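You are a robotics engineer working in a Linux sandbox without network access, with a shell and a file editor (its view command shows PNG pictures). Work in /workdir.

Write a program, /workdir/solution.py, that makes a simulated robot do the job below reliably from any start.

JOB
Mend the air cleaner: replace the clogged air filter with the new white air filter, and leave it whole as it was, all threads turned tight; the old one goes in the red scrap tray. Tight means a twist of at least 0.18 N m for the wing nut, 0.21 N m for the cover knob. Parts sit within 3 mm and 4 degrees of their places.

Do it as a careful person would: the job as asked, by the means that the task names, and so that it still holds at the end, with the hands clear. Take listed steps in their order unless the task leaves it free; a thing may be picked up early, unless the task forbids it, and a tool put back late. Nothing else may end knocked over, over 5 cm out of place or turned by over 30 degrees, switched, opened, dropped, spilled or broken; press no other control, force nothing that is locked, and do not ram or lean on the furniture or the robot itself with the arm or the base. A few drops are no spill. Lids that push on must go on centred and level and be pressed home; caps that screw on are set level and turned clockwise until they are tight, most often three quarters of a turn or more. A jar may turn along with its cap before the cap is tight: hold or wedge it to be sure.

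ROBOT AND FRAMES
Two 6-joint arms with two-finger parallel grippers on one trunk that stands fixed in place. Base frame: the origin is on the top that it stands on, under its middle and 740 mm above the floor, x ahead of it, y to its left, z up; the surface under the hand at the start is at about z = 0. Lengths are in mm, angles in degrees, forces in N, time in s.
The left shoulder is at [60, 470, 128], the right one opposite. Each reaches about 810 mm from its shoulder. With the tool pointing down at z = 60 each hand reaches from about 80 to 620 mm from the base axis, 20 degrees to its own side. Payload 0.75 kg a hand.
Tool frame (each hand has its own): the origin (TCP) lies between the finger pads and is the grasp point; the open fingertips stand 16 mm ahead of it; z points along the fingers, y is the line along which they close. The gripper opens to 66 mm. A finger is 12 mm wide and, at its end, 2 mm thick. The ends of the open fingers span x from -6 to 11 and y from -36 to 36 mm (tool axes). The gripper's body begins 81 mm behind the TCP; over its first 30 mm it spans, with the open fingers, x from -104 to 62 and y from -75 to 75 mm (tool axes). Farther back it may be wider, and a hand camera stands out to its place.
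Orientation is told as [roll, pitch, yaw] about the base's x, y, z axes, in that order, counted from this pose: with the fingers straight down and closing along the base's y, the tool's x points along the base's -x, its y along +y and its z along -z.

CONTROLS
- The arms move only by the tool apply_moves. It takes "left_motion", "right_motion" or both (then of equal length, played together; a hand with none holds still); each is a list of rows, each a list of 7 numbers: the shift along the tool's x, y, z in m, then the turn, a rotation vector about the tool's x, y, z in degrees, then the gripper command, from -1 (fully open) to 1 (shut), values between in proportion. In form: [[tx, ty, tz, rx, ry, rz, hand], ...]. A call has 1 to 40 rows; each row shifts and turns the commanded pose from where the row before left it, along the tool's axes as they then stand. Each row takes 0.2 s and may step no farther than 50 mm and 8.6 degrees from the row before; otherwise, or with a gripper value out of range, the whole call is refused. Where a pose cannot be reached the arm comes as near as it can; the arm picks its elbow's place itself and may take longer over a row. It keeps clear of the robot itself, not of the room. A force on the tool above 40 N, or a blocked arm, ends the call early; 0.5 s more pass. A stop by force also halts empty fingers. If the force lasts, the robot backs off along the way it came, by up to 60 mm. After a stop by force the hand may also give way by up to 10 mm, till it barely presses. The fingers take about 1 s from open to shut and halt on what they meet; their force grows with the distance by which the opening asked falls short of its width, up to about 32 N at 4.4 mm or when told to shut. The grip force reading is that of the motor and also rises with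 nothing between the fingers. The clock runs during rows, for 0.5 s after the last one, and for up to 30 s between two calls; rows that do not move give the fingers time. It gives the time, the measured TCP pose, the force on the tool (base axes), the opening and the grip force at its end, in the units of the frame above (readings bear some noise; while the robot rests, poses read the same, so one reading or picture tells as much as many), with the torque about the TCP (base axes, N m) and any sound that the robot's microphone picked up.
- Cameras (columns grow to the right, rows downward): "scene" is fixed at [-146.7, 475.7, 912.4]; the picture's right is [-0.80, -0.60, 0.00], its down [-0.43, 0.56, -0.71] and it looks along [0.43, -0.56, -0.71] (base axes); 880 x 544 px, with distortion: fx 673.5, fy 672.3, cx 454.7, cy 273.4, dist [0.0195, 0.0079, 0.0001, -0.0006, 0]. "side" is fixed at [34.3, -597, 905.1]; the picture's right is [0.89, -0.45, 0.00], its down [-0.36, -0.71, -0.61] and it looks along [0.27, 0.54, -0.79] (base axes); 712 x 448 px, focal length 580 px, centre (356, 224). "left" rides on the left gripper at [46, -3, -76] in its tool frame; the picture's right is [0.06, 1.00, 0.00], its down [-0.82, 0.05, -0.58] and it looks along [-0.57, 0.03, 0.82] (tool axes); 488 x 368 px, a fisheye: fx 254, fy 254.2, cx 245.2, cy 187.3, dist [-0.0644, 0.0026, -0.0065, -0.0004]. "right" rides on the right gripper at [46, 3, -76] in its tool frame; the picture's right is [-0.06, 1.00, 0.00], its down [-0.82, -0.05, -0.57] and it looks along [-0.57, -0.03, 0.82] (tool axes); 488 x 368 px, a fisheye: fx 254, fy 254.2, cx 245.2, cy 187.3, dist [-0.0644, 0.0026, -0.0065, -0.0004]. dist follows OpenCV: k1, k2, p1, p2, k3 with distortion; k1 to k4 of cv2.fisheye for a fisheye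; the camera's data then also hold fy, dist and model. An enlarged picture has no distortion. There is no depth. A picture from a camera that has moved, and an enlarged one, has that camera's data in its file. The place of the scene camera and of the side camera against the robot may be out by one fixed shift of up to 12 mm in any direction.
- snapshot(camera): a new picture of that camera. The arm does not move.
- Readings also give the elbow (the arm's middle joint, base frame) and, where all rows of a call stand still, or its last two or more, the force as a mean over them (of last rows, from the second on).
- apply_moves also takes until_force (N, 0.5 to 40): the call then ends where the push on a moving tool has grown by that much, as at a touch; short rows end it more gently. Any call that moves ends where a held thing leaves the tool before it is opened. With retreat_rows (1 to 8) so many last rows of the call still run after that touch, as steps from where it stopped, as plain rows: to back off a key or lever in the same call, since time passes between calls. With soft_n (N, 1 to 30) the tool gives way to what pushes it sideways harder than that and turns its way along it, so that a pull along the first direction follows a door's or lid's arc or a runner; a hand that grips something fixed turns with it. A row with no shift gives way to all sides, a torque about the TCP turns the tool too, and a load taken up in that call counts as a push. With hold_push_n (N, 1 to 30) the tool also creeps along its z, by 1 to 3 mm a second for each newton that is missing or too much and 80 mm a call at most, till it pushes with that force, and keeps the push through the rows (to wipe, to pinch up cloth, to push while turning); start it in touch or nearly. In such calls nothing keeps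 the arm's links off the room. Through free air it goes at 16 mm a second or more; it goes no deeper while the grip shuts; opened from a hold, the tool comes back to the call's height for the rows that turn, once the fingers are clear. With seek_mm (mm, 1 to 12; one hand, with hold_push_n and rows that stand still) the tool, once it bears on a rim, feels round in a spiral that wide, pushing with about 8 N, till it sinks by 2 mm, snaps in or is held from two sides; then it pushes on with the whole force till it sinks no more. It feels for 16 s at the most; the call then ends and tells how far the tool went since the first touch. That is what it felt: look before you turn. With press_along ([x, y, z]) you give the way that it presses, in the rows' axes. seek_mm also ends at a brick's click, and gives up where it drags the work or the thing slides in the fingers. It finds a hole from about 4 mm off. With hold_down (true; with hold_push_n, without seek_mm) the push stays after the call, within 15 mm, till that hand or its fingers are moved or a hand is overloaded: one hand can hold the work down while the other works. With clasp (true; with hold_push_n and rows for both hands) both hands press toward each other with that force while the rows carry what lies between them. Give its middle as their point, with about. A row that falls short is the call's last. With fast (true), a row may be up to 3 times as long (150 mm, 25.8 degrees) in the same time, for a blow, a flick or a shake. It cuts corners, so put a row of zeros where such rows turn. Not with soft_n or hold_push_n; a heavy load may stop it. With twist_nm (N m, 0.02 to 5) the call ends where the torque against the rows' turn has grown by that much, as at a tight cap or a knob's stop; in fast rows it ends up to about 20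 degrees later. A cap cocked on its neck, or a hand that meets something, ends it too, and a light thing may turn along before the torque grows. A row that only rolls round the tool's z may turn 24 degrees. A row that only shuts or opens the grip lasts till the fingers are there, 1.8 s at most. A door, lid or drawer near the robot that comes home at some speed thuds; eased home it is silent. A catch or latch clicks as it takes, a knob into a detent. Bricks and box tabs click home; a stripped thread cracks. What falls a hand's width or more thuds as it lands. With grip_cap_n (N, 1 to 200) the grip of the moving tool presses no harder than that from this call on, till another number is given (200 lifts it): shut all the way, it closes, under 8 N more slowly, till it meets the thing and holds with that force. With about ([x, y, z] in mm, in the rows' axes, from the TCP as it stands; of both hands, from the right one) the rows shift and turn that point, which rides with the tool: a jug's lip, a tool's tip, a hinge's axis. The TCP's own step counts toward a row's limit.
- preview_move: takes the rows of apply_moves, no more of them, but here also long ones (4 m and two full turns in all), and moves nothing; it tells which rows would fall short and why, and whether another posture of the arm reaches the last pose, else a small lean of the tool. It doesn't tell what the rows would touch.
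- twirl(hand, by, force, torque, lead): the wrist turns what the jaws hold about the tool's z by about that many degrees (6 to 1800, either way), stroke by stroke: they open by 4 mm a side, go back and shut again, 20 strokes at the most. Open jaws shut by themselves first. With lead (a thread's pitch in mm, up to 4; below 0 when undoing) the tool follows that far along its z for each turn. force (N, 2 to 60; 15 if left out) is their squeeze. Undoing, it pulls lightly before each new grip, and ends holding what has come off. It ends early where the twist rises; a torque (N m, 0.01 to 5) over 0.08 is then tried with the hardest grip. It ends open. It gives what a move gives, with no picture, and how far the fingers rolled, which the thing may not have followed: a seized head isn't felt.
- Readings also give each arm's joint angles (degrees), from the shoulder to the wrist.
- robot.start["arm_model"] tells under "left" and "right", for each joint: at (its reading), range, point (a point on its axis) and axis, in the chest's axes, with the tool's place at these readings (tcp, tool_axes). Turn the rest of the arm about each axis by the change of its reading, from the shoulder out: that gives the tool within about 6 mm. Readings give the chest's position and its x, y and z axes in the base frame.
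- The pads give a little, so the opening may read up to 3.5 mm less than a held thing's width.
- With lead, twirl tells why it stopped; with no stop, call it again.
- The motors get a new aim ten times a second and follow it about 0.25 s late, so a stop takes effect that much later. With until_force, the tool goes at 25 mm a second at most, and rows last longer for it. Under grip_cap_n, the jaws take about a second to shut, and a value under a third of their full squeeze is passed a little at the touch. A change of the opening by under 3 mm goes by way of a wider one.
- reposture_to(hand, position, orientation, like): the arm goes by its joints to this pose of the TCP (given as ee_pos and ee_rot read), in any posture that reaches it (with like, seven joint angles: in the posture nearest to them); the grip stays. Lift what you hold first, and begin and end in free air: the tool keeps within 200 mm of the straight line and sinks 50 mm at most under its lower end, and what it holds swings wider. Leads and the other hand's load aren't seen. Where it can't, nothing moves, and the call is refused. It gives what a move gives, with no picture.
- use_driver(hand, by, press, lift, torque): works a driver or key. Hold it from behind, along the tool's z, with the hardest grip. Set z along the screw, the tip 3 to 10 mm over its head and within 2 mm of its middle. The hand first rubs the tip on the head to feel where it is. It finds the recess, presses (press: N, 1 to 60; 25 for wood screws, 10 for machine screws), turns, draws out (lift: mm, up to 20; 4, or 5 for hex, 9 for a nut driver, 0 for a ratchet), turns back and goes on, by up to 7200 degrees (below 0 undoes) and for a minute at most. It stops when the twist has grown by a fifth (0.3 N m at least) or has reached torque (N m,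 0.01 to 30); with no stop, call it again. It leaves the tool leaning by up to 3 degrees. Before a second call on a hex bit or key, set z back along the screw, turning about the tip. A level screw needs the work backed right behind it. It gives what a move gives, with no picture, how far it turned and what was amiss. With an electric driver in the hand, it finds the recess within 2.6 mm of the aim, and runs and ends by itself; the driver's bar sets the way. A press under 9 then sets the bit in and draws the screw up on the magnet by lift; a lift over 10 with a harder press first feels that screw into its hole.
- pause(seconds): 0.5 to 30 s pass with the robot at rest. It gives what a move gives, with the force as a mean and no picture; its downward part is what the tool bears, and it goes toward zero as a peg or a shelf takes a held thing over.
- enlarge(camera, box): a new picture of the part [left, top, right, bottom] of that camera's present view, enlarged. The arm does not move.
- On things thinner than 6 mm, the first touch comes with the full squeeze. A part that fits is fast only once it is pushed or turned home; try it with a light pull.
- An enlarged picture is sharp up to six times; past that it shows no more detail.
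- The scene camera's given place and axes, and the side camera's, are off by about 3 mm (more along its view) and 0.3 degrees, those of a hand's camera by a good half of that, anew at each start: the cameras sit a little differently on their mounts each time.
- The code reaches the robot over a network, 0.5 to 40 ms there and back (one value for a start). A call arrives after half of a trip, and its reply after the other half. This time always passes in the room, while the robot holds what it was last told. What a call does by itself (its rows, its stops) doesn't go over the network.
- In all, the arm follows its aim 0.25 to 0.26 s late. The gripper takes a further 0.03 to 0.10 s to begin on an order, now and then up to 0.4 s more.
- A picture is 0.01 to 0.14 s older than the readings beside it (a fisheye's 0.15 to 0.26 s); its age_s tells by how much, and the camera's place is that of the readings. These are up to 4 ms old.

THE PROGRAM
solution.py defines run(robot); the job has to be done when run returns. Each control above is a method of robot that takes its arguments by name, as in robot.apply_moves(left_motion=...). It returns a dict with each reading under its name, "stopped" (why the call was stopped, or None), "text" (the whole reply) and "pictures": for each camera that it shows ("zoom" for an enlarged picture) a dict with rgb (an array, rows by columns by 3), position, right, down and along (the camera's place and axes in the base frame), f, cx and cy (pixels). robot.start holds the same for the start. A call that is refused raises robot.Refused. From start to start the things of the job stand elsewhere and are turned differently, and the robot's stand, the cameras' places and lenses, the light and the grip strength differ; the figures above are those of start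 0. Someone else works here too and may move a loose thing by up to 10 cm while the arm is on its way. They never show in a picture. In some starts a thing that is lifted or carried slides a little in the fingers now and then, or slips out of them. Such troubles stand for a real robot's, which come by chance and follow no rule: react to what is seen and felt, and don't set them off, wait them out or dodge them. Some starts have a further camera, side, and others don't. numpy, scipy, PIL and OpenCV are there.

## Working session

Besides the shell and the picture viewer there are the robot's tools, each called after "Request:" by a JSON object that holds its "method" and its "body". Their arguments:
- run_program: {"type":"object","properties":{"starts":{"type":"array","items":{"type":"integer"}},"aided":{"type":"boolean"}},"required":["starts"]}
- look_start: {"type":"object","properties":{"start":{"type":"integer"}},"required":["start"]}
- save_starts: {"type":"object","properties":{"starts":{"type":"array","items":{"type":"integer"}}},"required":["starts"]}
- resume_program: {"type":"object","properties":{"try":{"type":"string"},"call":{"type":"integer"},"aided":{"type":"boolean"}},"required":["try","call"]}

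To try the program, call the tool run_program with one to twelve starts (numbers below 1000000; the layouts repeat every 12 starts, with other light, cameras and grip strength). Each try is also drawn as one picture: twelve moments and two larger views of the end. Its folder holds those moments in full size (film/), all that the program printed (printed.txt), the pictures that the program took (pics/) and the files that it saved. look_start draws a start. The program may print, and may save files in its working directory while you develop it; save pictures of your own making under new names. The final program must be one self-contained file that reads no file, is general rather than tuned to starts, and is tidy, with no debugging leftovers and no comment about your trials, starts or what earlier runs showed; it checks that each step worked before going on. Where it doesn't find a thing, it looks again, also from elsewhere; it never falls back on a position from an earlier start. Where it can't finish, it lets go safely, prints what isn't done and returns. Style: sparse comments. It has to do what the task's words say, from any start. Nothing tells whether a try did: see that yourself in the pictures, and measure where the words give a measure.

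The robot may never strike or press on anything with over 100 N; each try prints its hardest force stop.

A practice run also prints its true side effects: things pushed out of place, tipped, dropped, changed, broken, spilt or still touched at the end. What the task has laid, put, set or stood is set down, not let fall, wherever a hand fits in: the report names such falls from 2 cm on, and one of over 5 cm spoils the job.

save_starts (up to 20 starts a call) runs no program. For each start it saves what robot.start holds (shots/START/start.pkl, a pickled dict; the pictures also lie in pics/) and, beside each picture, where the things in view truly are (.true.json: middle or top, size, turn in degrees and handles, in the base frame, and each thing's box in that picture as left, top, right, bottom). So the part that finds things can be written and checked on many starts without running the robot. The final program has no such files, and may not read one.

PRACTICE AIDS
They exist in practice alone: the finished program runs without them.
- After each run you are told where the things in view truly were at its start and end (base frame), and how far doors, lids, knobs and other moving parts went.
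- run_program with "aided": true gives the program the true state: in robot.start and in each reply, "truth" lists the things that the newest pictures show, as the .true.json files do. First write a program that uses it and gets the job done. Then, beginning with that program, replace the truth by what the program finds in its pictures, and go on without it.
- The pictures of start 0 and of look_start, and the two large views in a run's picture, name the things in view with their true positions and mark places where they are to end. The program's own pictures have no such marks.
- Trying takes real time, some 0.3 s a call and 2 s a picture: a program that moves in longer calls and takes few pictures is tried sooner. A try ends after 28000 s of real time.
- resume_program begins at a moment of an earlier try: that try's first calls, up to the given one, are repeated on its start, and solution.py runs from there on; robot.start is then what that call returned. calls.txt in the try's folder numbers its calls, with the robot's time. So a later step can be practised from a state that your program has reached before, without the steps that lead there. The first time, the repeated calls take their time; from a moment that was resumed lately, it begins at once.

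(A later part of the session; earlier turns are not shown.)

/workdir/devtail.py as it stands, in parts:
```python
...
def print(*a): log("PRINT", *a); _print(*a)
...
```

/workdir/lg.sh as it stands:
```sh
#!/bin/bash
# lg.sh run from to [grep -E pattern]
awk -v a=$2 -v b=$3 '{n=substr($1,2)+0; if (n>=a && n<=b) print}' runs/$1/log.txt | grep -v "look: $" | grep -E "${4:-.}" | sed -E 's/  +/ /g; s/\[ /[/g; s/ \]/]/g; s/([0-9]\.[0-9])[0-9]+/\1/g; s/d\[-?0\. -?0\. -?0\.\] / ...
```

View /workdir/pics/m.png

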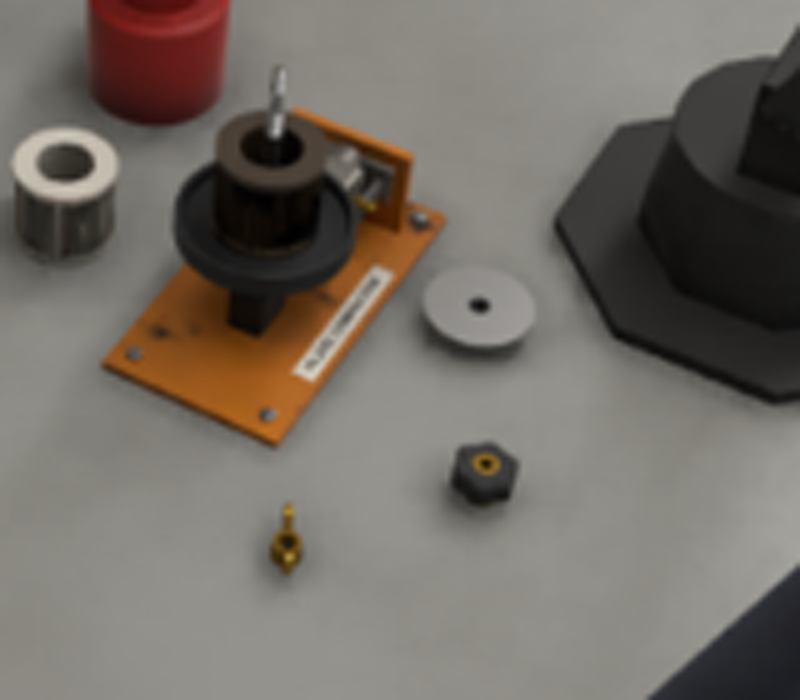

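```bash
cd /workdir && W=165 ./lg.sh 028_start151 598 630 | cut -c1-165 | grep -v "^\[[0-9 ]*\] l 5 d"; echo; for f in runs/02[58]_*/log.txt; do awk '/> put_on wing nut/{g=1} g&&/feel:/{printf "%s ", $NF} g&&/inspect/{print ""; exit}' $f; done | tr '\n' ';'; echo;  for f in runs/02[58]_*/log.txt; do awk '/> put_on cover knob/{g=1} g&&/feel:/{printf "%s ", $NF} g&&/inspect/{print ""; exit}' $f; done | tr '\n' ';'
```

```text
[598 823] approach: miss [-0.0 0.3 -0.1 -0.1 -0.1 -0.2] lag [11.4 -0.2 -3.0 -3.4 -1.0 0.0]
[600 824] look: in hand [4.8 -1.5 20.7] tilt [-9.5 2.5] yaw 160.8 q92 (wide) 
[600 824] observe: err [4.0 1.5 3.2 -1.2 0.8 0.0] q91 held [0.4 2.5 177.8] tilt [-5.3 -7.2] yaw 64.5
[601 827] l 8 d[-3.4 -1.7 -0.8] r19 p[266.0,23.6,193.3] q6 88.1 F[4.3,-7.7,3.7] T0 w12.8 
[605 833] approach: miss [0.8 0.4 0.0 0.0 0.0 0.1] lag [11.5 1.6 7.0 -4.4 -1.3 0.0]
[607 834] look: in hand [4.9 -1.5 20.7] tilt [-9.7 2.7] yaw 160.5 q92 
[607 834] observe: err [4.7 1.2 3.7 -1.1 0.8 0.1] q93 held [-0.1 1.3 180.0] tilt [-0.2 -0.0] yaw 45.2
[612 842] approach: miss [0.2 -0.4 1.5 -0.0 -0.0 0.0] lag [10.7 0.5 4.7 -4.3 -1.2 -0.0]
[614 843] look: in hand [4.9 -1.5 20.6] tilt [-9.7 2.7] yaw 160.3 q90 
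[614 843] observe: err [4.5 1.2 3.8 -1.1 0.9 0.1] q93 held [-0.6 2.5 178.1] tilt [0.1 -0.0] yaw 45.1
[621 853] approach: miss [-0.2 0.3 -1.3 0.1 -0.0 0.0] lag [10.7 -0.7 -0.9 -3.5 -1.0 0.0]
[623 854] look: in hand [4.9 -1.6 20.7] tilt [-9.7 2.7] yaw 160.0 q93 
[623 854] observe: err [4.5 1.1 3.6 -1.0 0.8 0.0] q94 held [0.1 1.6 180.4] tilt [-0.0 0.0] yaw 45.0
[624 856] l 13 d[-9.1 3.7 55.6] {'until_force': np.float64(5.7)} p[264.4,24.2,179.4] q6 86.9 F[0.8,-2.6,-1.5] T5 w12.8 STOP4 the force on the tool changed by as much
[625 857] l 9 d[-6.2 2.5 37.8] {'until_force': np.float64(5.0)} p[264.2,24.2,175.2] q6 86.8 F[2.0,-5.1,0.2] T2 w12.8 STOP2 the force on the tool changed by as much a
[626 858] l 8 d[-5.5 2.3 33.6] {'until_force': np.float64(5.0)} p[264.2,24.2,170.9] q6 86.7 F[2.2,-6.1,0.2] T1 w12.8 STOP2 the force on the tool changed by as much a
[627 859] l 7 d[-4.8 2.0 29.4] {'until_force': np.float64(5.0)} p[264.4,24.3,167.7] q6 86.6 F[1.7,-3.3,0.1] T2 w12.5 STOP2 the force on the tool changed by as much a
[628 860] l 7 d[-4.3 1.7 26.2] {'until_force': np.float64(5.0)} p[264.3,24.4,163.9] q6 86.6 F[1.3,-2.4,-1.1] T0 w12.5 STOP2 the force on the tool changed by as much 
[629 861] l 6 d[-3.7 1.5 22.5] {'until_force': np.float64(5.0)} p[264.4,23.9,163.4] q6 86.6 F[4.9,-6.4,3.5] T-2 w12.5 STOP2 the force on the tool changed by as much 
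[629 861] feel: True z 167.1 foot 146.3
[630 862] l 2 d[6.0 -2.1 -36.7] p[265.1,22.5,175.5] q6 87.3 F[-4.3,5.5,-34.0] T8 w5.5 
[630 862] PRINT Trying again: the wing nut slipped

142.2 ;142.9 ;142.8 ;143.3 ;142.9 ;142.7 ;144.6 ;143.8 ;142.3 ;142.4 ;143.6 ;141.9 ;142.6 ;142.5 ;143.4 ;146.5 143.7 ;143.0 ;144.1 ;180.5 179.7 179.1 175.6 146.3 ;142.5 ;142.4 ;142.8 ;143.1 ;
166.8 ;166.9 ;167.0 ;166.6 ;166.8 ;166.4 ;168.6 ;167.3 ;166.6 ;166.8 ;166.9 ;166.8 ;166.7 ;167.1 ;166.5 ;166.4 ;166.6 ;168.0 ;167.1 ;166.8 ;167.0 ;167.2 ;166.7 ;
```

```bash
cd /workdir && python3 - <<'E'
import pickle,zlib
d=pickle.loads(zlib.decompress(open('runs/028_start148/states/0317.z','rb').read()))
m=d['start']['arm_model']['right']
for k,v in m.items(): print(k,v)
E
python3 sv.py h420 c3 028_start151 $(grep -E "look: in hand" runs/028_start151/log.txt | awk '{n=substr($1,2)+0; if(n>600&&n<630) print n}' | tail -2) 028_start148 323
```

```text
at [29.06, -14.04, 0.0, 84.98, -0.11, 109.78, 28.96]
range [[-175.0, 175.0], [-104.0, 70.0], [0.0, 0.0], [2.0, 178.0], [-175.0, 175.0], [-105.0, 126.0], [-175.0, 175.0]]
point [[60.0, -470.0, -48.0], [60.0, -470.0, 0.0], [60.0, -470.0, 0.0], [46.9, -477.3, 305.5], [212.1, -385.5, 370.8], [294.7, -339.6, 403.5], [293.7, -340.4, 298.8]]
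axis [[0.0, 0.0, 1.0], [-0.4857, 0.8741, 0.0], [0.0, 0.0, 0.0], [-0.4857, 0.8741, 0.0], [0.8262, 0.459, 0.3266], [-0.4851, 0.8745, -0.0019], [-0.01, -0.0077, -0.9999]]
slides [False, False, False, False, False, False, False]
tcp [292.8, -341.1, 203.8]
tool_axes [[-1.0, -0.0003, 0.0092], [-0.0003, 1.0, -0.0077], [-0.0092, -0.0077, -0.9999]]
```

View /workdir/pics/m.png

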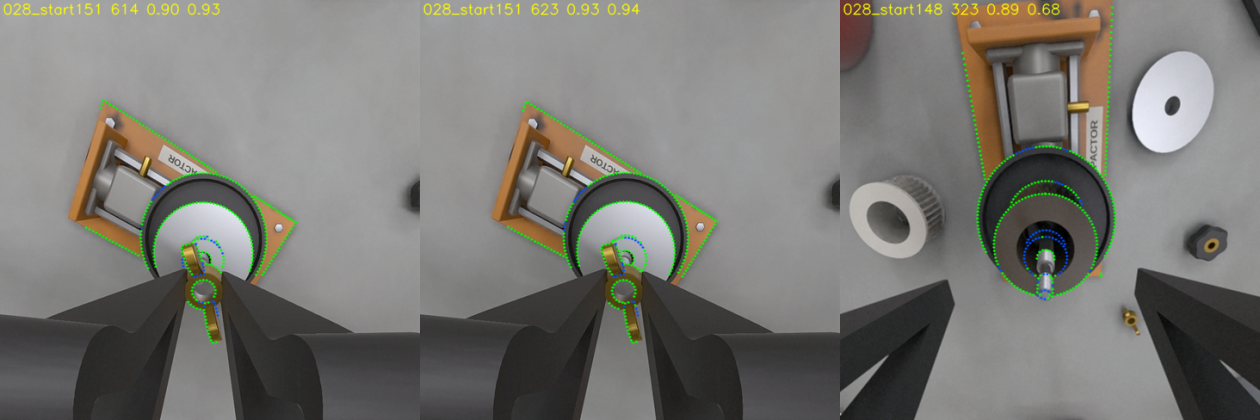

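```bash
cd /workdir && wc -l src/*.py && cat src/a_geom.py src/b_models.py
```

```text
  106 src/a_geom.py
   75 src/b_models.py
  184 src/c_vision.py
   53 src/c_zmap.py
  214 src/d_hand.py
  587 src/e_job.py
 1219 total
"""Replace the filter of the air cleaner.

The hand cameras are matched against models of the cleaner and its parts. That tells where a hand truly is and
how a part sits in it, so each part can be brought onto the stud although the arm readings are off.
Lengths are in mm, angles in degrees, poses are 4 x 4 matrices.
"""
from collections import namedtuple
from contextlib import suppress
from dataclasses import dataclass

import cv2
import numpy as np
from scipy.ndimage import gaussian_filter1d
from scipy.spatial.transform import Rotation

UP = np.array([0.0, 0.0, 1.0])
DOWN = np.diag([-1.0, 1.0, -1.0])


class Failure(Exception):
    """The job cannot go on."""


class Mishap(Exception):
    """A step went wrong and can be tried again."""


# ---------------------------------------------------------------- geometry

def norm(v):
    return np.linalg.norm(v, axis=-1)


def unit(v):
    return v / (norm(v)[..., None] + 1e-12)


def wrap(angle, period=360.0):
    return (angle + period / 2) % period - period / 2


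def turn(vector):
    return Rotation.from_rotvec(vector, degrees=True).as_matrix()


def turn_vector(matrix):
    return Rotation.from_matrix(matrix).as_rotvec(degrees=True)


def swing(a, b):
    """The shortest turn that takes direction a to direction b."""
    axis = np.cross(a, b)
    return turn(unit(axis) * np.degrees(np.arctan2(norm(axis), a @ b)))


def bearing(v):
    return np.degrees(np.arctan2(v[1], v[0]))


def pose(position=(0, 0, 0), rotation=np.eye(3)):
    out = np.eye(4)
    out[:3, :3], out[:3, 3] = rotation, position
    return out


def upright(position, yaw=0.0):
    return pose(position, turn(UP * yaw))


def shifted(frame, shift):
    return pose(frame[:3, 3] + shift, frame[:3, :3])


def inverse(frame):
    return pose(-frame[:3, :3].T @ frame[:3, 3], frame[:3, :3].T)


def carry(frame, points):
    return np.asarray(points, float) @ frame[:3, :3].T + frame[:3, 3]


def apart(a, b):
    """How far two frames lie apart, seen from above."""
    return norm((a - b)[:2, 3])


def tilt_of(frame):
    return np.degrees(np.arccos(min(1.0, abs(frame[2, 2]))))


def nudged(frame, change):
    """The frame shifted, and turned about its own origin, by a change given in the base's axes."""
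    return pose(frame[:3, 3] + change[:3], turn(change[3:]) @ frame[:3, :3])


def change_between(start, end):
    return np.r_[end[:3, 3] - start[:3, 3], turn_vector(end[:3, :3] @ start[:3, :3].T)]


def line(start, end, step=30.0):
    """Poses that lead straight from start to end, a row apart."""
    change = change_between(start, end)
    count = int(max(norm(change[:3]) / step, norm(change[3:]) / 7)) + 1
    return [nudged(start, change * (k + 1) / count) for k in range(count)]


# ---------------------------------------------------------------- models

# Colour of a surface against its surroundings, as weights of red, green and blue.
ANY = np.zeros(3)
LIGHT = np.full(3, 1 / 3)
DARK = -LIGHT
RED = np.array([0.7, -0.7, 0.0])
ORANGE = np.array([0.7, 0.0, -0.7])
BRASS = np.array([0.3, 0.5, -0.8])

# A shape is a list of convex pieces. Later pieces hide earlier ones, and one without colour only hides.
# Brass pieces make one body, with no edges between them.
Piece = namedtuple("Piece", "points colour")


def revolve(*profile, n=60):
    angle = np.arange(n) * 2 * np.pi / n
    return np.vstack([np.c_[r * np.cos(angle), r * np.sin(angle), np.full(n, z)] for r, z in profile])


def block(xs, ys, zs):
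    return np.array([(x, y, z) for x in xs for y in ys for z in zs], float)


def lobed(*profile):
    points = revolve(*profile, n=72)
    points[:, :2] *= 1 + 0.08 * np.cos(6 * np.arctan2(points[:, 1:2], points[:, :1]))
    return points


def wing(sign):
    outline = ((7, 2.4), (15.2, 4.6), (16.2, 6), (17.7, 15.4), (17.1, 17.3), (16, 17.9), (11.4, 17.9), (6, 10))
    return np.array([(sign * x, y, z) for y in (-1.85, 1.85) for x, z in outline])


def fingers(width):
    outline = ((8, 0, 17), (-1.2, 0, 17), (-14, 0, -58), (13, 0, -58), (9, 3, 17), (17, 45, -25), (-14, 45, -58))
    return [Piece(np.array([(x, sign * (width / 2 + y), z) for x, y, z in outline]), None) for sign in (-1, 1)]


def fingertips(width):
    """The tips and far edges of the fingers' inner faces, which stand out against the bench."""
    outline = ((8, 17), (-1.2, 17), (-6.3, -15), (8, -15))
    faces = [Piece(np.array([(x, y, z) for x, z in outline]), DARK) for y in (-width / 2, width / 2)]
    return faces + fingers(width + 3)


def placed(shape, frame):
    return [Piece(carry(frame, points), colour) for points, colour in shape]


def blank(shape):
    return [Piece(points, None) for points, _ in shape]


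STUD_TIP = 172.5
BASE = [Piece(block((-50, 50), (-120, 70), (0, 6)), ORANGE),
        Piece(block((-38, 38), (-105, -92), (6, 65)), None),
        Piece(block((-29, 29), (-93, 0), (20, 58)), None),
        Piece(revolve((45, 68), (45, 78)), DARK)]
STUD = [Piece(revolve((3, 160), (3, 171.5), (1.9, STUD_TIP), n=20), ANY), Piece(revolve((1.9, STUD_TIP)), ANY)]
FILTER_BODY = [Piece(revolve((27, 0), (27, 2)), ANY), Piece(revolve((25, 3), (25, 47)), None)]
OLD_FILTER = FILTER_BODY + [Piece(revolve((27, 48), (27, 50)), ANY), Piece(revolve((15.3, 50)), ANY)]
NEW_FILTER = FILTER_BODY + [Piece(revolve((27, 48), (27, 50)), LIGHT), Piece(revolve((15.3, 50)), DARK)]
PLATE = [Piece(revolve((28, 0), (28, 2)), ANY), Piece(revolve((11, 2), (11, 13)), ANY),
         Piece(revolve((11, 13)), ANY), Piece(revolve((4.5, 13)), ANY)]
NUT = [Piece(revolve((7.8, 0), (6.9, 10.1)), BRASS), Piece(revolve((4.2, 10.1)), -BRASS),
       Piece(wing(1), BRASS), Piece(wing(-1), BRASS)]
COVER = [Piece(revolve((39.9, 0), (39.9, 64), (36.5, 68)), RED), Piece(revolve((39.9, 64)), ANY),
         Piece(revolve((26, 67.5), (26, 86.7), (24.5, 88)), ANY), Piece(revolve((4, 88)), DARK)]
KNOB = [Piece(lobed((14.9, 8.6), (14.8, 18.3), (12.7, 21)), ANY), Piece(revolve((6.25, 21)), ORANGE),
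        Piece(revolve((3.2, 21)), DARK)]
TRAY = [Piece(np.vstack([revolve((8, 0), (12, 35), n=24) + at for at in block((-47, 47), (-62, 62), [0])]), RED)]
```

```bash
cd /workdir && cat src/c_vision.py src/c_zmap.py
```

```text
# ---------------------------------------------------------------- vision

def white_balance(rgb):
    """Channel gains that make the bench grey."""
    pixels = rgb[::3, ::3].reshape(-1, 3) + 1.0
    level = pixels.mean(1)
    pixels = pixels[(level >= np.percentile(level, 55)) & (level <= np.percentile(level, 97))]
    chroma = pixels / pixels.mean(1, keepdims=True)
    grey = np.median(chroma, 0)
    for _ in range(3):
        spread = np.abs(chroma - grey).max(1)
        grey = np.median(chroma[spread <= np.median(spread)], 0)
    return 1 / grey


def camera_pose(picture):
    u, _, v = np.linalg.svd(np.array([picture["right"], picture["down"], picture["along"]], float).T)
    return pose(picture["position"], u @ v)


class View:
    """A picture with its lens and the pose of its camera."""

    def __init__(self, picture, gains, frame):
        self.image = (picture["rgb"] * gains).astype(np.float32)
        self.frame = frame
        self.focal = np.array([picture["f"], picture.get("fy", picture["f"])])
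        self.centre = np.array([picture["cx"], picture["cy"]]) - 0.5
        self.fisheye = picture.get("model") == "fisheye"
        self.dist = np.zeros(5)
        self.dist[:len(picture.get("dist", ()))] = picture.get("dist", ())
        self.size = np.array(self.image.shape[1::-1])
        self.hidden = np.zeros(self.size[::-1], np.uint8)

    def project(self, points):
        local = carry(inverse(self.frame), points)
        k = self.dist
        if self.fisheye:
            radius = norm(local[..., :2]) + 1e-9
            t = np.minimum(np.arctan2(radius, local[..., 2]), 1.3)
            flat = local[..., :2] * (t * np.polyval([k[3], k[2], k[1], k[0], 1], t * t) / radius)[..., None]
        else:
            flat = local[..., :2] / np.maximum(local[..., 2:], 1.0)
            flat = flat * np.polyval([k[4], k[1], k[0], 1], np.minimum((flat ** 2).sum(-1), 1.0))[..., None]
        return np.clip(self.centre + self.focal * flat, -2e4, 2e4)

    def inside(self, pixels, margin=3):
        ok = ((pixels >= margin) & (pixels <= self.size - 1 - margin)).all(-1)
        return ok & (norm((pixels - self.centre) / self.focal) < 0.98) if self.fisheye else ok

    def pick(self, image, pixels):
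        pixels = np.clip(np.rint(pixels), 0, self.size - 1).astype(int)
        return image[pixels[..., 1], pixels[..., 0]]

    def sample(self, pixels, image=None):
        pixels = pixels.astype(np.float32)
        return cv2.remap(self.image if image is None else image, pixels[..., 0], pixels[..., 1], cv2.INTER_LINEAR,
                         borderMode=cv2.BORDER_REPLICATE)

    def outline(self, points):
        """Indices and pixels of the points that bound a convex piece."""
        pixels = self.project(points)
        order = cv2.convexHull(pixels.astype(np.float32), returnPoints=False)[:, 0]
        return order, pixels[order]

    def hide(self, shape, mask=None):
        """Adds the pixels that a shape covers to a mask."""
        mask = self.hidden if mask is None else mask
        for points, _ in shape:
            hull = np.rint(self.outline(points)[1]).astype(np.int32)
            cv2.fillConvexPoly(mask, hull, 1)
            cv2.polylines(mask, [hull], True, 1, 3)


def model_edges(view, shape, frame, masked=True):
    """Visible edge samples of a shape: its own points, pixels, outward normals and colours of the inside."""
    mask, found = view.hidden * np.uint8(masked), []
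    for points, colour in shape[::-1]:
        solid = carry(frame, points)
        if colour is not None:
            order, corners = view.outline(solid)
            sides = np.roll(corners, -1, 0) - corners
            run = np.r_[0, np.cumsum(norm(sides))]
            at = np.linspace(0, run[-1], int(np.clip(run[-1] / 4, 8, 200)), endpoint=False)
            samples = np.column_stack([np.interp(at, run, c) for c in points[np.r_[order, order[0]]].T])
            normals = unit(sides[np.searchsorted(run[:-1], at, "right") - 1])[:, ::-1] * [1, -1]
            pixels = view.project(carry(frame, samples))
            ok = view.inside(pixels, 5) & (view.pick(mask, pixels) == 0)
            if colour is BRASS:
                body = np.zeros_like(mask)
                view.hide(placed([p for p in shape if p.colour is BRASS and p.points is not points], frame), body)
                ok &= view.pick(body, pixels) == 0
            found.append((samples[ok], pixels[ok], normals[ok], np.tile(colour, (ok.sum(), 1))))
        view.hide([Piece(solid, None)], mask)
    return [np.concatenate(column) for column in zip(*found)]


def contrast(difference, colours):
    return np.where(colours.any(-1), (difference * colours).sum(-1), norm(difference) / 1.7)


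def nearest_edges(view, pixels, normals, colours, reach):
    """Offset and strength of the best matching picture edge along each normal."""
    steps = np.arange(-reach - 3, reach + 3.01, 0.5)
    line = pixels[:, None] + steps[None, :, None] * normals[:, None]
    along = (normals[:, ::-1] * [1, -1])[:, None]
    profile = sum(view.sample(line + k * along) for k in (-1.5, 0, 1.5)) / 3
    slope = 2 * gaussian_filter1d(profile, 1.6, axis=1, order=1)
    edge = contrast(-slope, colours[:, None])
    peak = (edge >= np.roll(edge, 1, 1)) & (edge > np.roll(edge, -1, 1)) & (np.abs(steps) <= reach)
    score = np.where(peak, edge * (1 - 0.5 * (steps / reach) ** 2), -1)
    best, rows = np.clip(score.argmax(1), 1, len(steps) - 2), np.arange(len(pixels))
    a, b, c = (edge[rows, best + k] for k in (-1, 0, 1))
    return steps[best] + 0.25 * np.clip((a - c) / (a - 2 * b + c - 1e-9), -1, 1), np.where(score[rows, best] > 0, b, 0)


Match = namedtuple("Match", "frame quality")
FAIR, GOOD, SURE = 0.45, 0.6, 0.78


def fit(view, shape, guess, slack, reach=16):
    """The pose near guess at which the shape's edges lie on those of an enlarged picture.

    slack tells how far the guess may be off along and about the shape's axes, reach the same in pixels.
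    quality is the share of the visible edges that were met.
    """
    pivot = UP * 0.75 * max(points[:, 2].max() for points, _ in shape)
    stiffness = np.diag(0.7 / np.square(slack))
    frame, total = guess, np.zeros(6)
    for span in [*np.geomspace(reach, 3, 2 + int(2 * np.log2(reach / 3))), 3]:
        points, pixels, normals, colours = model_edges(view, shape, frame)
        if len(points) < 15:
            return Match(guess, 0.0)
        offset, strength = nearest_edges(view, pixels, normals, colours, span)
        pull = np.stack([((view.project(carry(frame, points + 0.1 * e)) - pixels) * normals).sum(1) * 10
                         for e in np.eye(3)], 1)
        jacobian = np.c_[pull, np.radians(np.cross(points - pivot, pull))]
        trust, miss = np.clip((strength - 1) / 4, 0, 1), offset
        for scale in np.geomspace(span / 2, span / 7, 6):
            weighted = jacobian.T * (trust / (1 + (miss / scale) ** 2) * (3 / span) ** 1.5)
            step = np.linalg.solve(weighted @ jacobian + stiffness, weighted @ offset - stiffness @ total)
            miss = offset - jacobian @ step
        total += step
        frame = frame @ pose(pivot + step[:3], turn(step[3:])) @ pose(-pivot)
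    return Match(frame, np.mean((np.abs(miss) < 1.0) & (strength > 1.5)))


def best(matches):
    return max(matches, key=lambda match: match.quality)


def best_fit(view, shape, guesses, slack, reach=16):
    return best(fit(view, shape, guess, slack, reach) for guess in guesses)


def scan(view, shape, area, step, yaws=(0,), wanted=None, keep=4):
    """The upright poses within area (two corners on the bench) at which the picture is most like the shape."""
    offsets = block(np.arange(-10, 11) * step, np.arange(-10, 11) * step, [0])
    smooth, found = cv2.GaussianBlur(view.image, (0, 0), 1.2), []
    for seed in block(*(np.arange(low + 10 * step, high + 10 * step, 21 * step) for low, high in zip(*area)), [0]):
        centre = view.project(seed)
        if not view.inside(centre, -40):
            continue
        if wanted is not None and (view.pick(view.image, view.project(seed + offsets + 30 * UP)) @ wanted).max() < 20:
            continue
        gap = 1 + 0.7 * step * view.focal[0] / norm(seed - view.frame[:3, 3])
        for yaw in yaws:
            frame = upright(seed, yaw)
            edges = model_edges(view, shape, frame, masked=False)
            if len(edges[0]) < 15:
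                continue
            points, _, normals, colours = (column[::1 + len(edges[0]) // 70] for column in edges)
            pixels = view.project(carry(frame, points) + offsets[:, None])
            seen = view.inside(pixels) & (view.pick(view.hidden, pixels) == 0)
            difference = view.sample(pixels - gap * normals, smooth) - view.sample(pixels + gap * normals, smooth)
            score = (np.clip(contrast(difference, colours) / 15, -0.5, 1) * seen).mean(1)
            found.append((score.max(), shifted(frame, offsets[score.argmax()])))
    kept = []
    for _, frame in sorted(found, key=lambda item: -item[0]):
        if sum(apart(frame, other) < 4 * step for other in kept) < min(len(yaws), 2):
            kept.append(frame)
    return kept[:keep]


def bare_bench(view):
    """The pixels that show nothing but the bench top."""
    image = cv2.GaussianBlur(view.image, (0, 0), 1.3) + 5
    level = image.mean(2)
    rough = np.hypot(*np.gradient(np.log(level))) > 0.016
    plain = ~rough & (np.ptp(image, axis=2) < 0.13 * level)
    count, labels = cv2.connectedComponents(cv2.erode(np.uint8(plain), np.ones((3, 3))), connectivity=4)
    pixels = view.project(block(np.arange(50, 500, 10), np.arange(-500, 500, 10), [0]))
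    votes = np.bincount(view.pick(labels, pixels[view.inside(pixels)]), minlength=count + 1)[1:count]
    if votes.sum() < 250:
        return np.zeros(level.shape, bool)
    levels = np.bincount(labels.ravel(), level.ravel())[1:] / np.bincount(labels.ravel())[1:]
    usual = np.median(np.repeat(levels, votes))
    bare = np.r_[False, (votes >= 250) & (np.abs(np.log(levels / usual)) < 0.22)][labels]
    return cv2.morphologyEx(np.uint8(bare & (level > 0.55 * usual)), cv2.MORPH_CLOSE, np.ones((3, 3))) > 0


class Relief:
    """For each cell of the bench, the height above which some camera has seen free air."""

    STEP = 10
    CORNER = np.array([-150, -700])

    def __init__(self):
        self.cells = block(*(np.arange(low, 700, self.STEP) for low in self.CORNER), [0]).reshape(-1, 140, 3)
        self.top = np.full(self.cells.shape[:2], 270.0)

    def carve(self, view):
        bare = bare_bench(view) & (view.hidden == 0)
        for z in range(0, 270, 15):
            pixels = view.project(self.cells + z * UP)
            free = view.inside(pixels) & view.pick(bare, pixels)
            self.top[free] = np.minimum(self.top[free], z)

    def occupy(self, place, radius, height):
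        near = norm((self.cells - place)[..., :2]) < radius
        self.top[near] = np.maximum(self.top[near], height)

    def heights(self, shapes, margin):
        """A lookup of the height of things within margin of points, with these shapes added."""
        top = self.top.copy()
        for points, _ in shapes:
            cells = np.rint((points[:, 1::-1] - self.CORNER[::-1]) / self.STEP).astype(np.int32)
            top = np.maximum(top, cv2.fillConvexPoly(np.zeros_like(top), cv2.convexHull(cells), points[:, 2].max()))
        size = 2 * round(margin / self.STEP) + 1
        top = cv2.dilate(top, cv2.getStructuringElement(cv2.MORPH_ELLIPSE, (size, size)))

        def lookup(points):
            cells = np.clip(np.rint((points[..., :2] - self.CORNER) / self.STEP), 0, np.array(top.shape) - 1)
            return top[cells[..., 0].astype(int), cells[..., 1].astype(int)]
        return lookup
```

```bash
cd /workdir && cat src/d_hand.py
```

```text
# ---------------------------------------------------------------- hands

OPEN = 66.0
ARM_REACH = 598.0
WRIST_SPAN = 158.0
WRIST_CENTRE = np.array([0.0, 0.0, -200.0])
LOOK_BOX = [120, 0, 370, 250]
# Points on the underside of the fingers and of the gripper's body, in the tool's frame.
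HAND_HULL = np.vstack([block((-6, 11), (-36, 36), [16]), block((-15, 15), (-56, 56), [-15]),
                       block((-15, 15), (-75, 75), [-45]), block(np.linspace(-104, 62, 7), (-75, -25, 25, 75), [-81])])


class Hand:
    """One arm. Its pose is its reading put right by what its camera has seen."""

    def __init__(self, robot, side):
        start = robot.start
        self.robot, self.side = robot, side
        self.shoulder = np.add(start["chest position"], start["arm_model"][side]["point"][1])
        self.note(start)
        self.aim = self.reading
        self.home = pose(self.shoulder * [1, 1, 0] + [240, 0, 330], DOWN)
        self.opening = OPEN
        self.eye = self.given_eye = inverse(self.reading) @ camera_pose(start["pictures"][side])
        self.eye_shifts = []
        self.gains = None
        self.error = self.error_when_empty = np.zeros(6)
        self.lag = np.zeros(6)
        self.part = self.grasp = None
        self.girth, self.slipped = 0.0, False

    def note(self, reply):
        rotation = Rotation.from_euler("xyz", reply[self.side + "_ee_rot"], degrees=True).as_matrix()
        self.reading = pose(reply[self.side + "_ee_pos"], rotation @ DOWN)
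        self.width = reply[self.side + "_gripper_width"]
        self.twist = -np.dot(reply[self.side + "_ft_torque"], self.reading[:3, 2])

    def rest(self, seconds=0.6):
        self.note(self.robot.pause(seconds=seconds))

    @property
    def pose(self):
        return nudged(self.reading, self.error)

    @property
    def wrist(self):
        return self.wrist_at(self.reading)

    @property
    def held(self):
        return self.pose @ self.grasp

    @property
    def friction(self):
        """The force that the joints of a nearly straight arm add to the reading."""
        return np.interp(norm(carry(self.reading, WRIST_CENTRE) - self.shoulder), (555, 590), (0, 7))

    def correct(self, view, correction):
        """Takes on that the view was truly taken from a corrected pose."""
        self.error = change_between(self.reading, correction @ self.pose)
        view.frame = correction @ view.frame
        if not self.part:
            self.error_when_empty = self.error

    def distance(self, point):
        return norm((point - self.shoulder)[..., :2])

    def wrist_at(self, frame):
        return wrap(bearing(frame[:3, 3] - self.shoulder) - bearing(-frame[:3, 0]))

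    def aim_for(self, target):
        """The command that brings the tool to a true pose, leaning outward if it lies too far off."""
        aim = nudged(nudged(target, -self.error), self.lag)
        axis = unit(np.cross(aim[:3, 3] - self.shoulder, UP))
        for _ in range(45):
            if norm(carry(aim, WRIST_CENTRE) - self.shoulder) > ARM_REACH:
                aim = nudged(aim, np.r_[0, 0, 0, axis])
        return aim

    def follow(self, path, **guard):
        """Moves the aim through these poses. Returns whether the guard stopped it; any other stop is raised."""
        for first in range(0, len(path), 40):
            frames = [self.aim, *path[first:first + 40]]
            steps = [inverse(a) @ b for a, b in zip(frames, frames[1:])]
            rows = [np.r_[s[:3, 3] / 1000, turn_vector(s[:3, :3]), 1 - 2 * self.opening / OPEN].tolist() for s in steps]
            reply = self.robot.apply_moves(**{self.side + "_motion": rows}, **guard)
            self.note(reply)
            self.aim, stop = frames[-1], reply["stopped"]
            if stop and "now the measured" in reply["text"]:
                self.aim = self.reading
            elif stop:
                passed = [frame for a, b in zip(frames, frames[1:]) for frame in line(a, b, 0.3)]
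                self.aim = min(passed, key=lambda frame: norm(change_between(frame, self.reading)))
            if self.part and self.width < self.girth - 5:
                self.slipped = True
                raise Mishap(f"the {self.part.name} slipped")
            if stop and "asked" not in stop:
                raise Mishap(f"the {self.side} hand was stopped")
            if stop:
                return True
        return False

    def move(self, target):
        self.follow(line(self.aim, self.aim_for(target), 25 if self.part else 35))

    def rise(self, height):
        self.follow(line(self.aim, shifted(self.aim, UP * height), 10))

    def roll(self, angle, rise=0.0, rate=23.0, **guard):
        count = int(abs(angle) / rate) + 1
        step = pose(-UP * rise / count, turn(UP * angle / count))
        return self.follow([self.aim @ np.linalg.matrix_power(step, k + 1) for k in range(count)], **guard)

    def turn_to(self, target):
        angle = self.wrist_at(self.aim_for(target)) - self.wrist_at(self.aim)
        if abs(angle) > 12:
            self.roll(angle)

    def approach(self, target, tolerance=0.6):
        """Comes down on the target, each time the same way so that friction acts alike, till it is met."""
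        for attempt, leeway in enumerate((1, 1, 1, 2, 3, 4, 5)):
            aim = self.aim_for(target)
            above = shifted(aim, 14 * UP + 4 * unit(np.cross(UP, aim[:3, 3] - self.shoulder)))
            self.follow([*line(self.aim, above, 20), *line(above, aim, 5), aim])
            self.lag += (0.7 if attempt else 1) * (change_between(self.reading, self.aim) - self.lag)
            miss = change_between(self.pose, target)
            if norm(miss * [1, 1, 0.5, 0.5, 0.5, 0.15]) < tolerance * leeway:
                break

    def feel(self, rise, force=5.0, way=UP):
        """Goes up or down by so much. Returns whether something held it back on the way."""
        goal = self.pose[2, 3] + rise
        for _ in range(6):
            before = self.pose[2, 3]
            if (goal - before) * np.sign(rise) < 0.8:
                break
            end = shifted(self.aim, way / way[2] * (goal - before))
            stopped = self.follow([*line(self.aim, end, 5), end], until_force=force + self.friction)
            if stopped and abs(before - self.pose[2, 3]) < 1:
                return True
        return False

    def twist_to(self, torque):
        """Turns on in small steps till the wrist reads this torque at rest. Returns the highest reading."""
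        highest = 0.0
        while highest < torque and self.wrist < WRIST_SPAN + 6:
            self.roll(4)
            self.rest()
            if self.twist < highest - 0.1:
                break
            highest = max(highest, self.twist)
        return highest

    def set_jaws(self, opening):
        self.opening = opening
        self.follow([self.aim])

    def close_on(self, part):
        self.set_jaws(0)
        if not -4.5 < self.width - part.width < 3:
            self.set_jaws(part.clear)
            return False
        self.part, self.grasp, self.girth = part, inverse(self.pose) @ part.frame, self.width
        return True

    def release(self):
        part, self.part = self.part, None
        part.frame = self.held
        self.set_jaws(part.clear)
        # After a stop on torque, only the free wrist shows how far the aim has turned.
        yaw = change_between(self.aim, self.reading)[5]
        if abs(yaw) > 1.5:
            self.aim = nudged(self.aim, np.r_[0, 0, 0, UP * yaw])

    def tool_for(self, frame):
        """The pose of the tool that puts the held part at this frame."""
        return frame @ inverse(self.grasp)

    def view(self, picture):
        if self.gains is None:
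            self.gains = white_balance(picture["rgb"])
        view = View(picture, self.gains, self.pose @ self.eye)
        view.hide(placed(fingers(self.width), self.pose))
        return view

    def place_eye(self, picture):
        """Tells from the open fingers in a picture how far the camera sits off its given place."""
        view = View(picture, 1.0, self.given_eye)
        match = fit(view, fingertips(self.width), np.eye(4), (3, 3, 3, 0.02, 0.02, 0.02), 20)
        if match.quality > 0.7:
            self.eye_shifts.append(match.frame[:3, 3])
            self.eye = shifted(self.given_eye, -np.median(self.eye_shifts, 0))

    def look(self):
        """An enlarged picture taken at rest. It also tells how a held part sits in the fingers."""
        self.rest()
        picture = self.robot.enlarge(camera=self.side, box=LOOK_BOX)["pictures"]["zoom"]
        if self.width > OPEN - 1 and len(self.eye_shifts) < 3:
            self.place_eye(picture)
        view = self.view(picture)
        if self.part:
            shape = self.part.shape
            match = fit(view, shape, self.held, (3, 3, 3, 2, 2, 6))
            if match.quality < SURE:
                yaws = (-25, 0, 25) if self.part.period else (0,)
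                slid = [self.pose @ pose((0, 0, z), turn((0, lean, 0))) @ self.grasp @ upright((0, 0, 0), yaw)
                        for z in (0, 5, 10) for lean in (-8, 0, 8) for yaw in yaws]
                other = best_fit(view, shape, slid, (4, 4, 4, 5, 5, 8), 20)
                match = other if other.quality > match.quality + 0.04 else match
            if match.quality >= FAIR:
                self.grasp = inverse(self.pose) @ match.frame
            view.hide(placed(shape, self.held))
        return view
```

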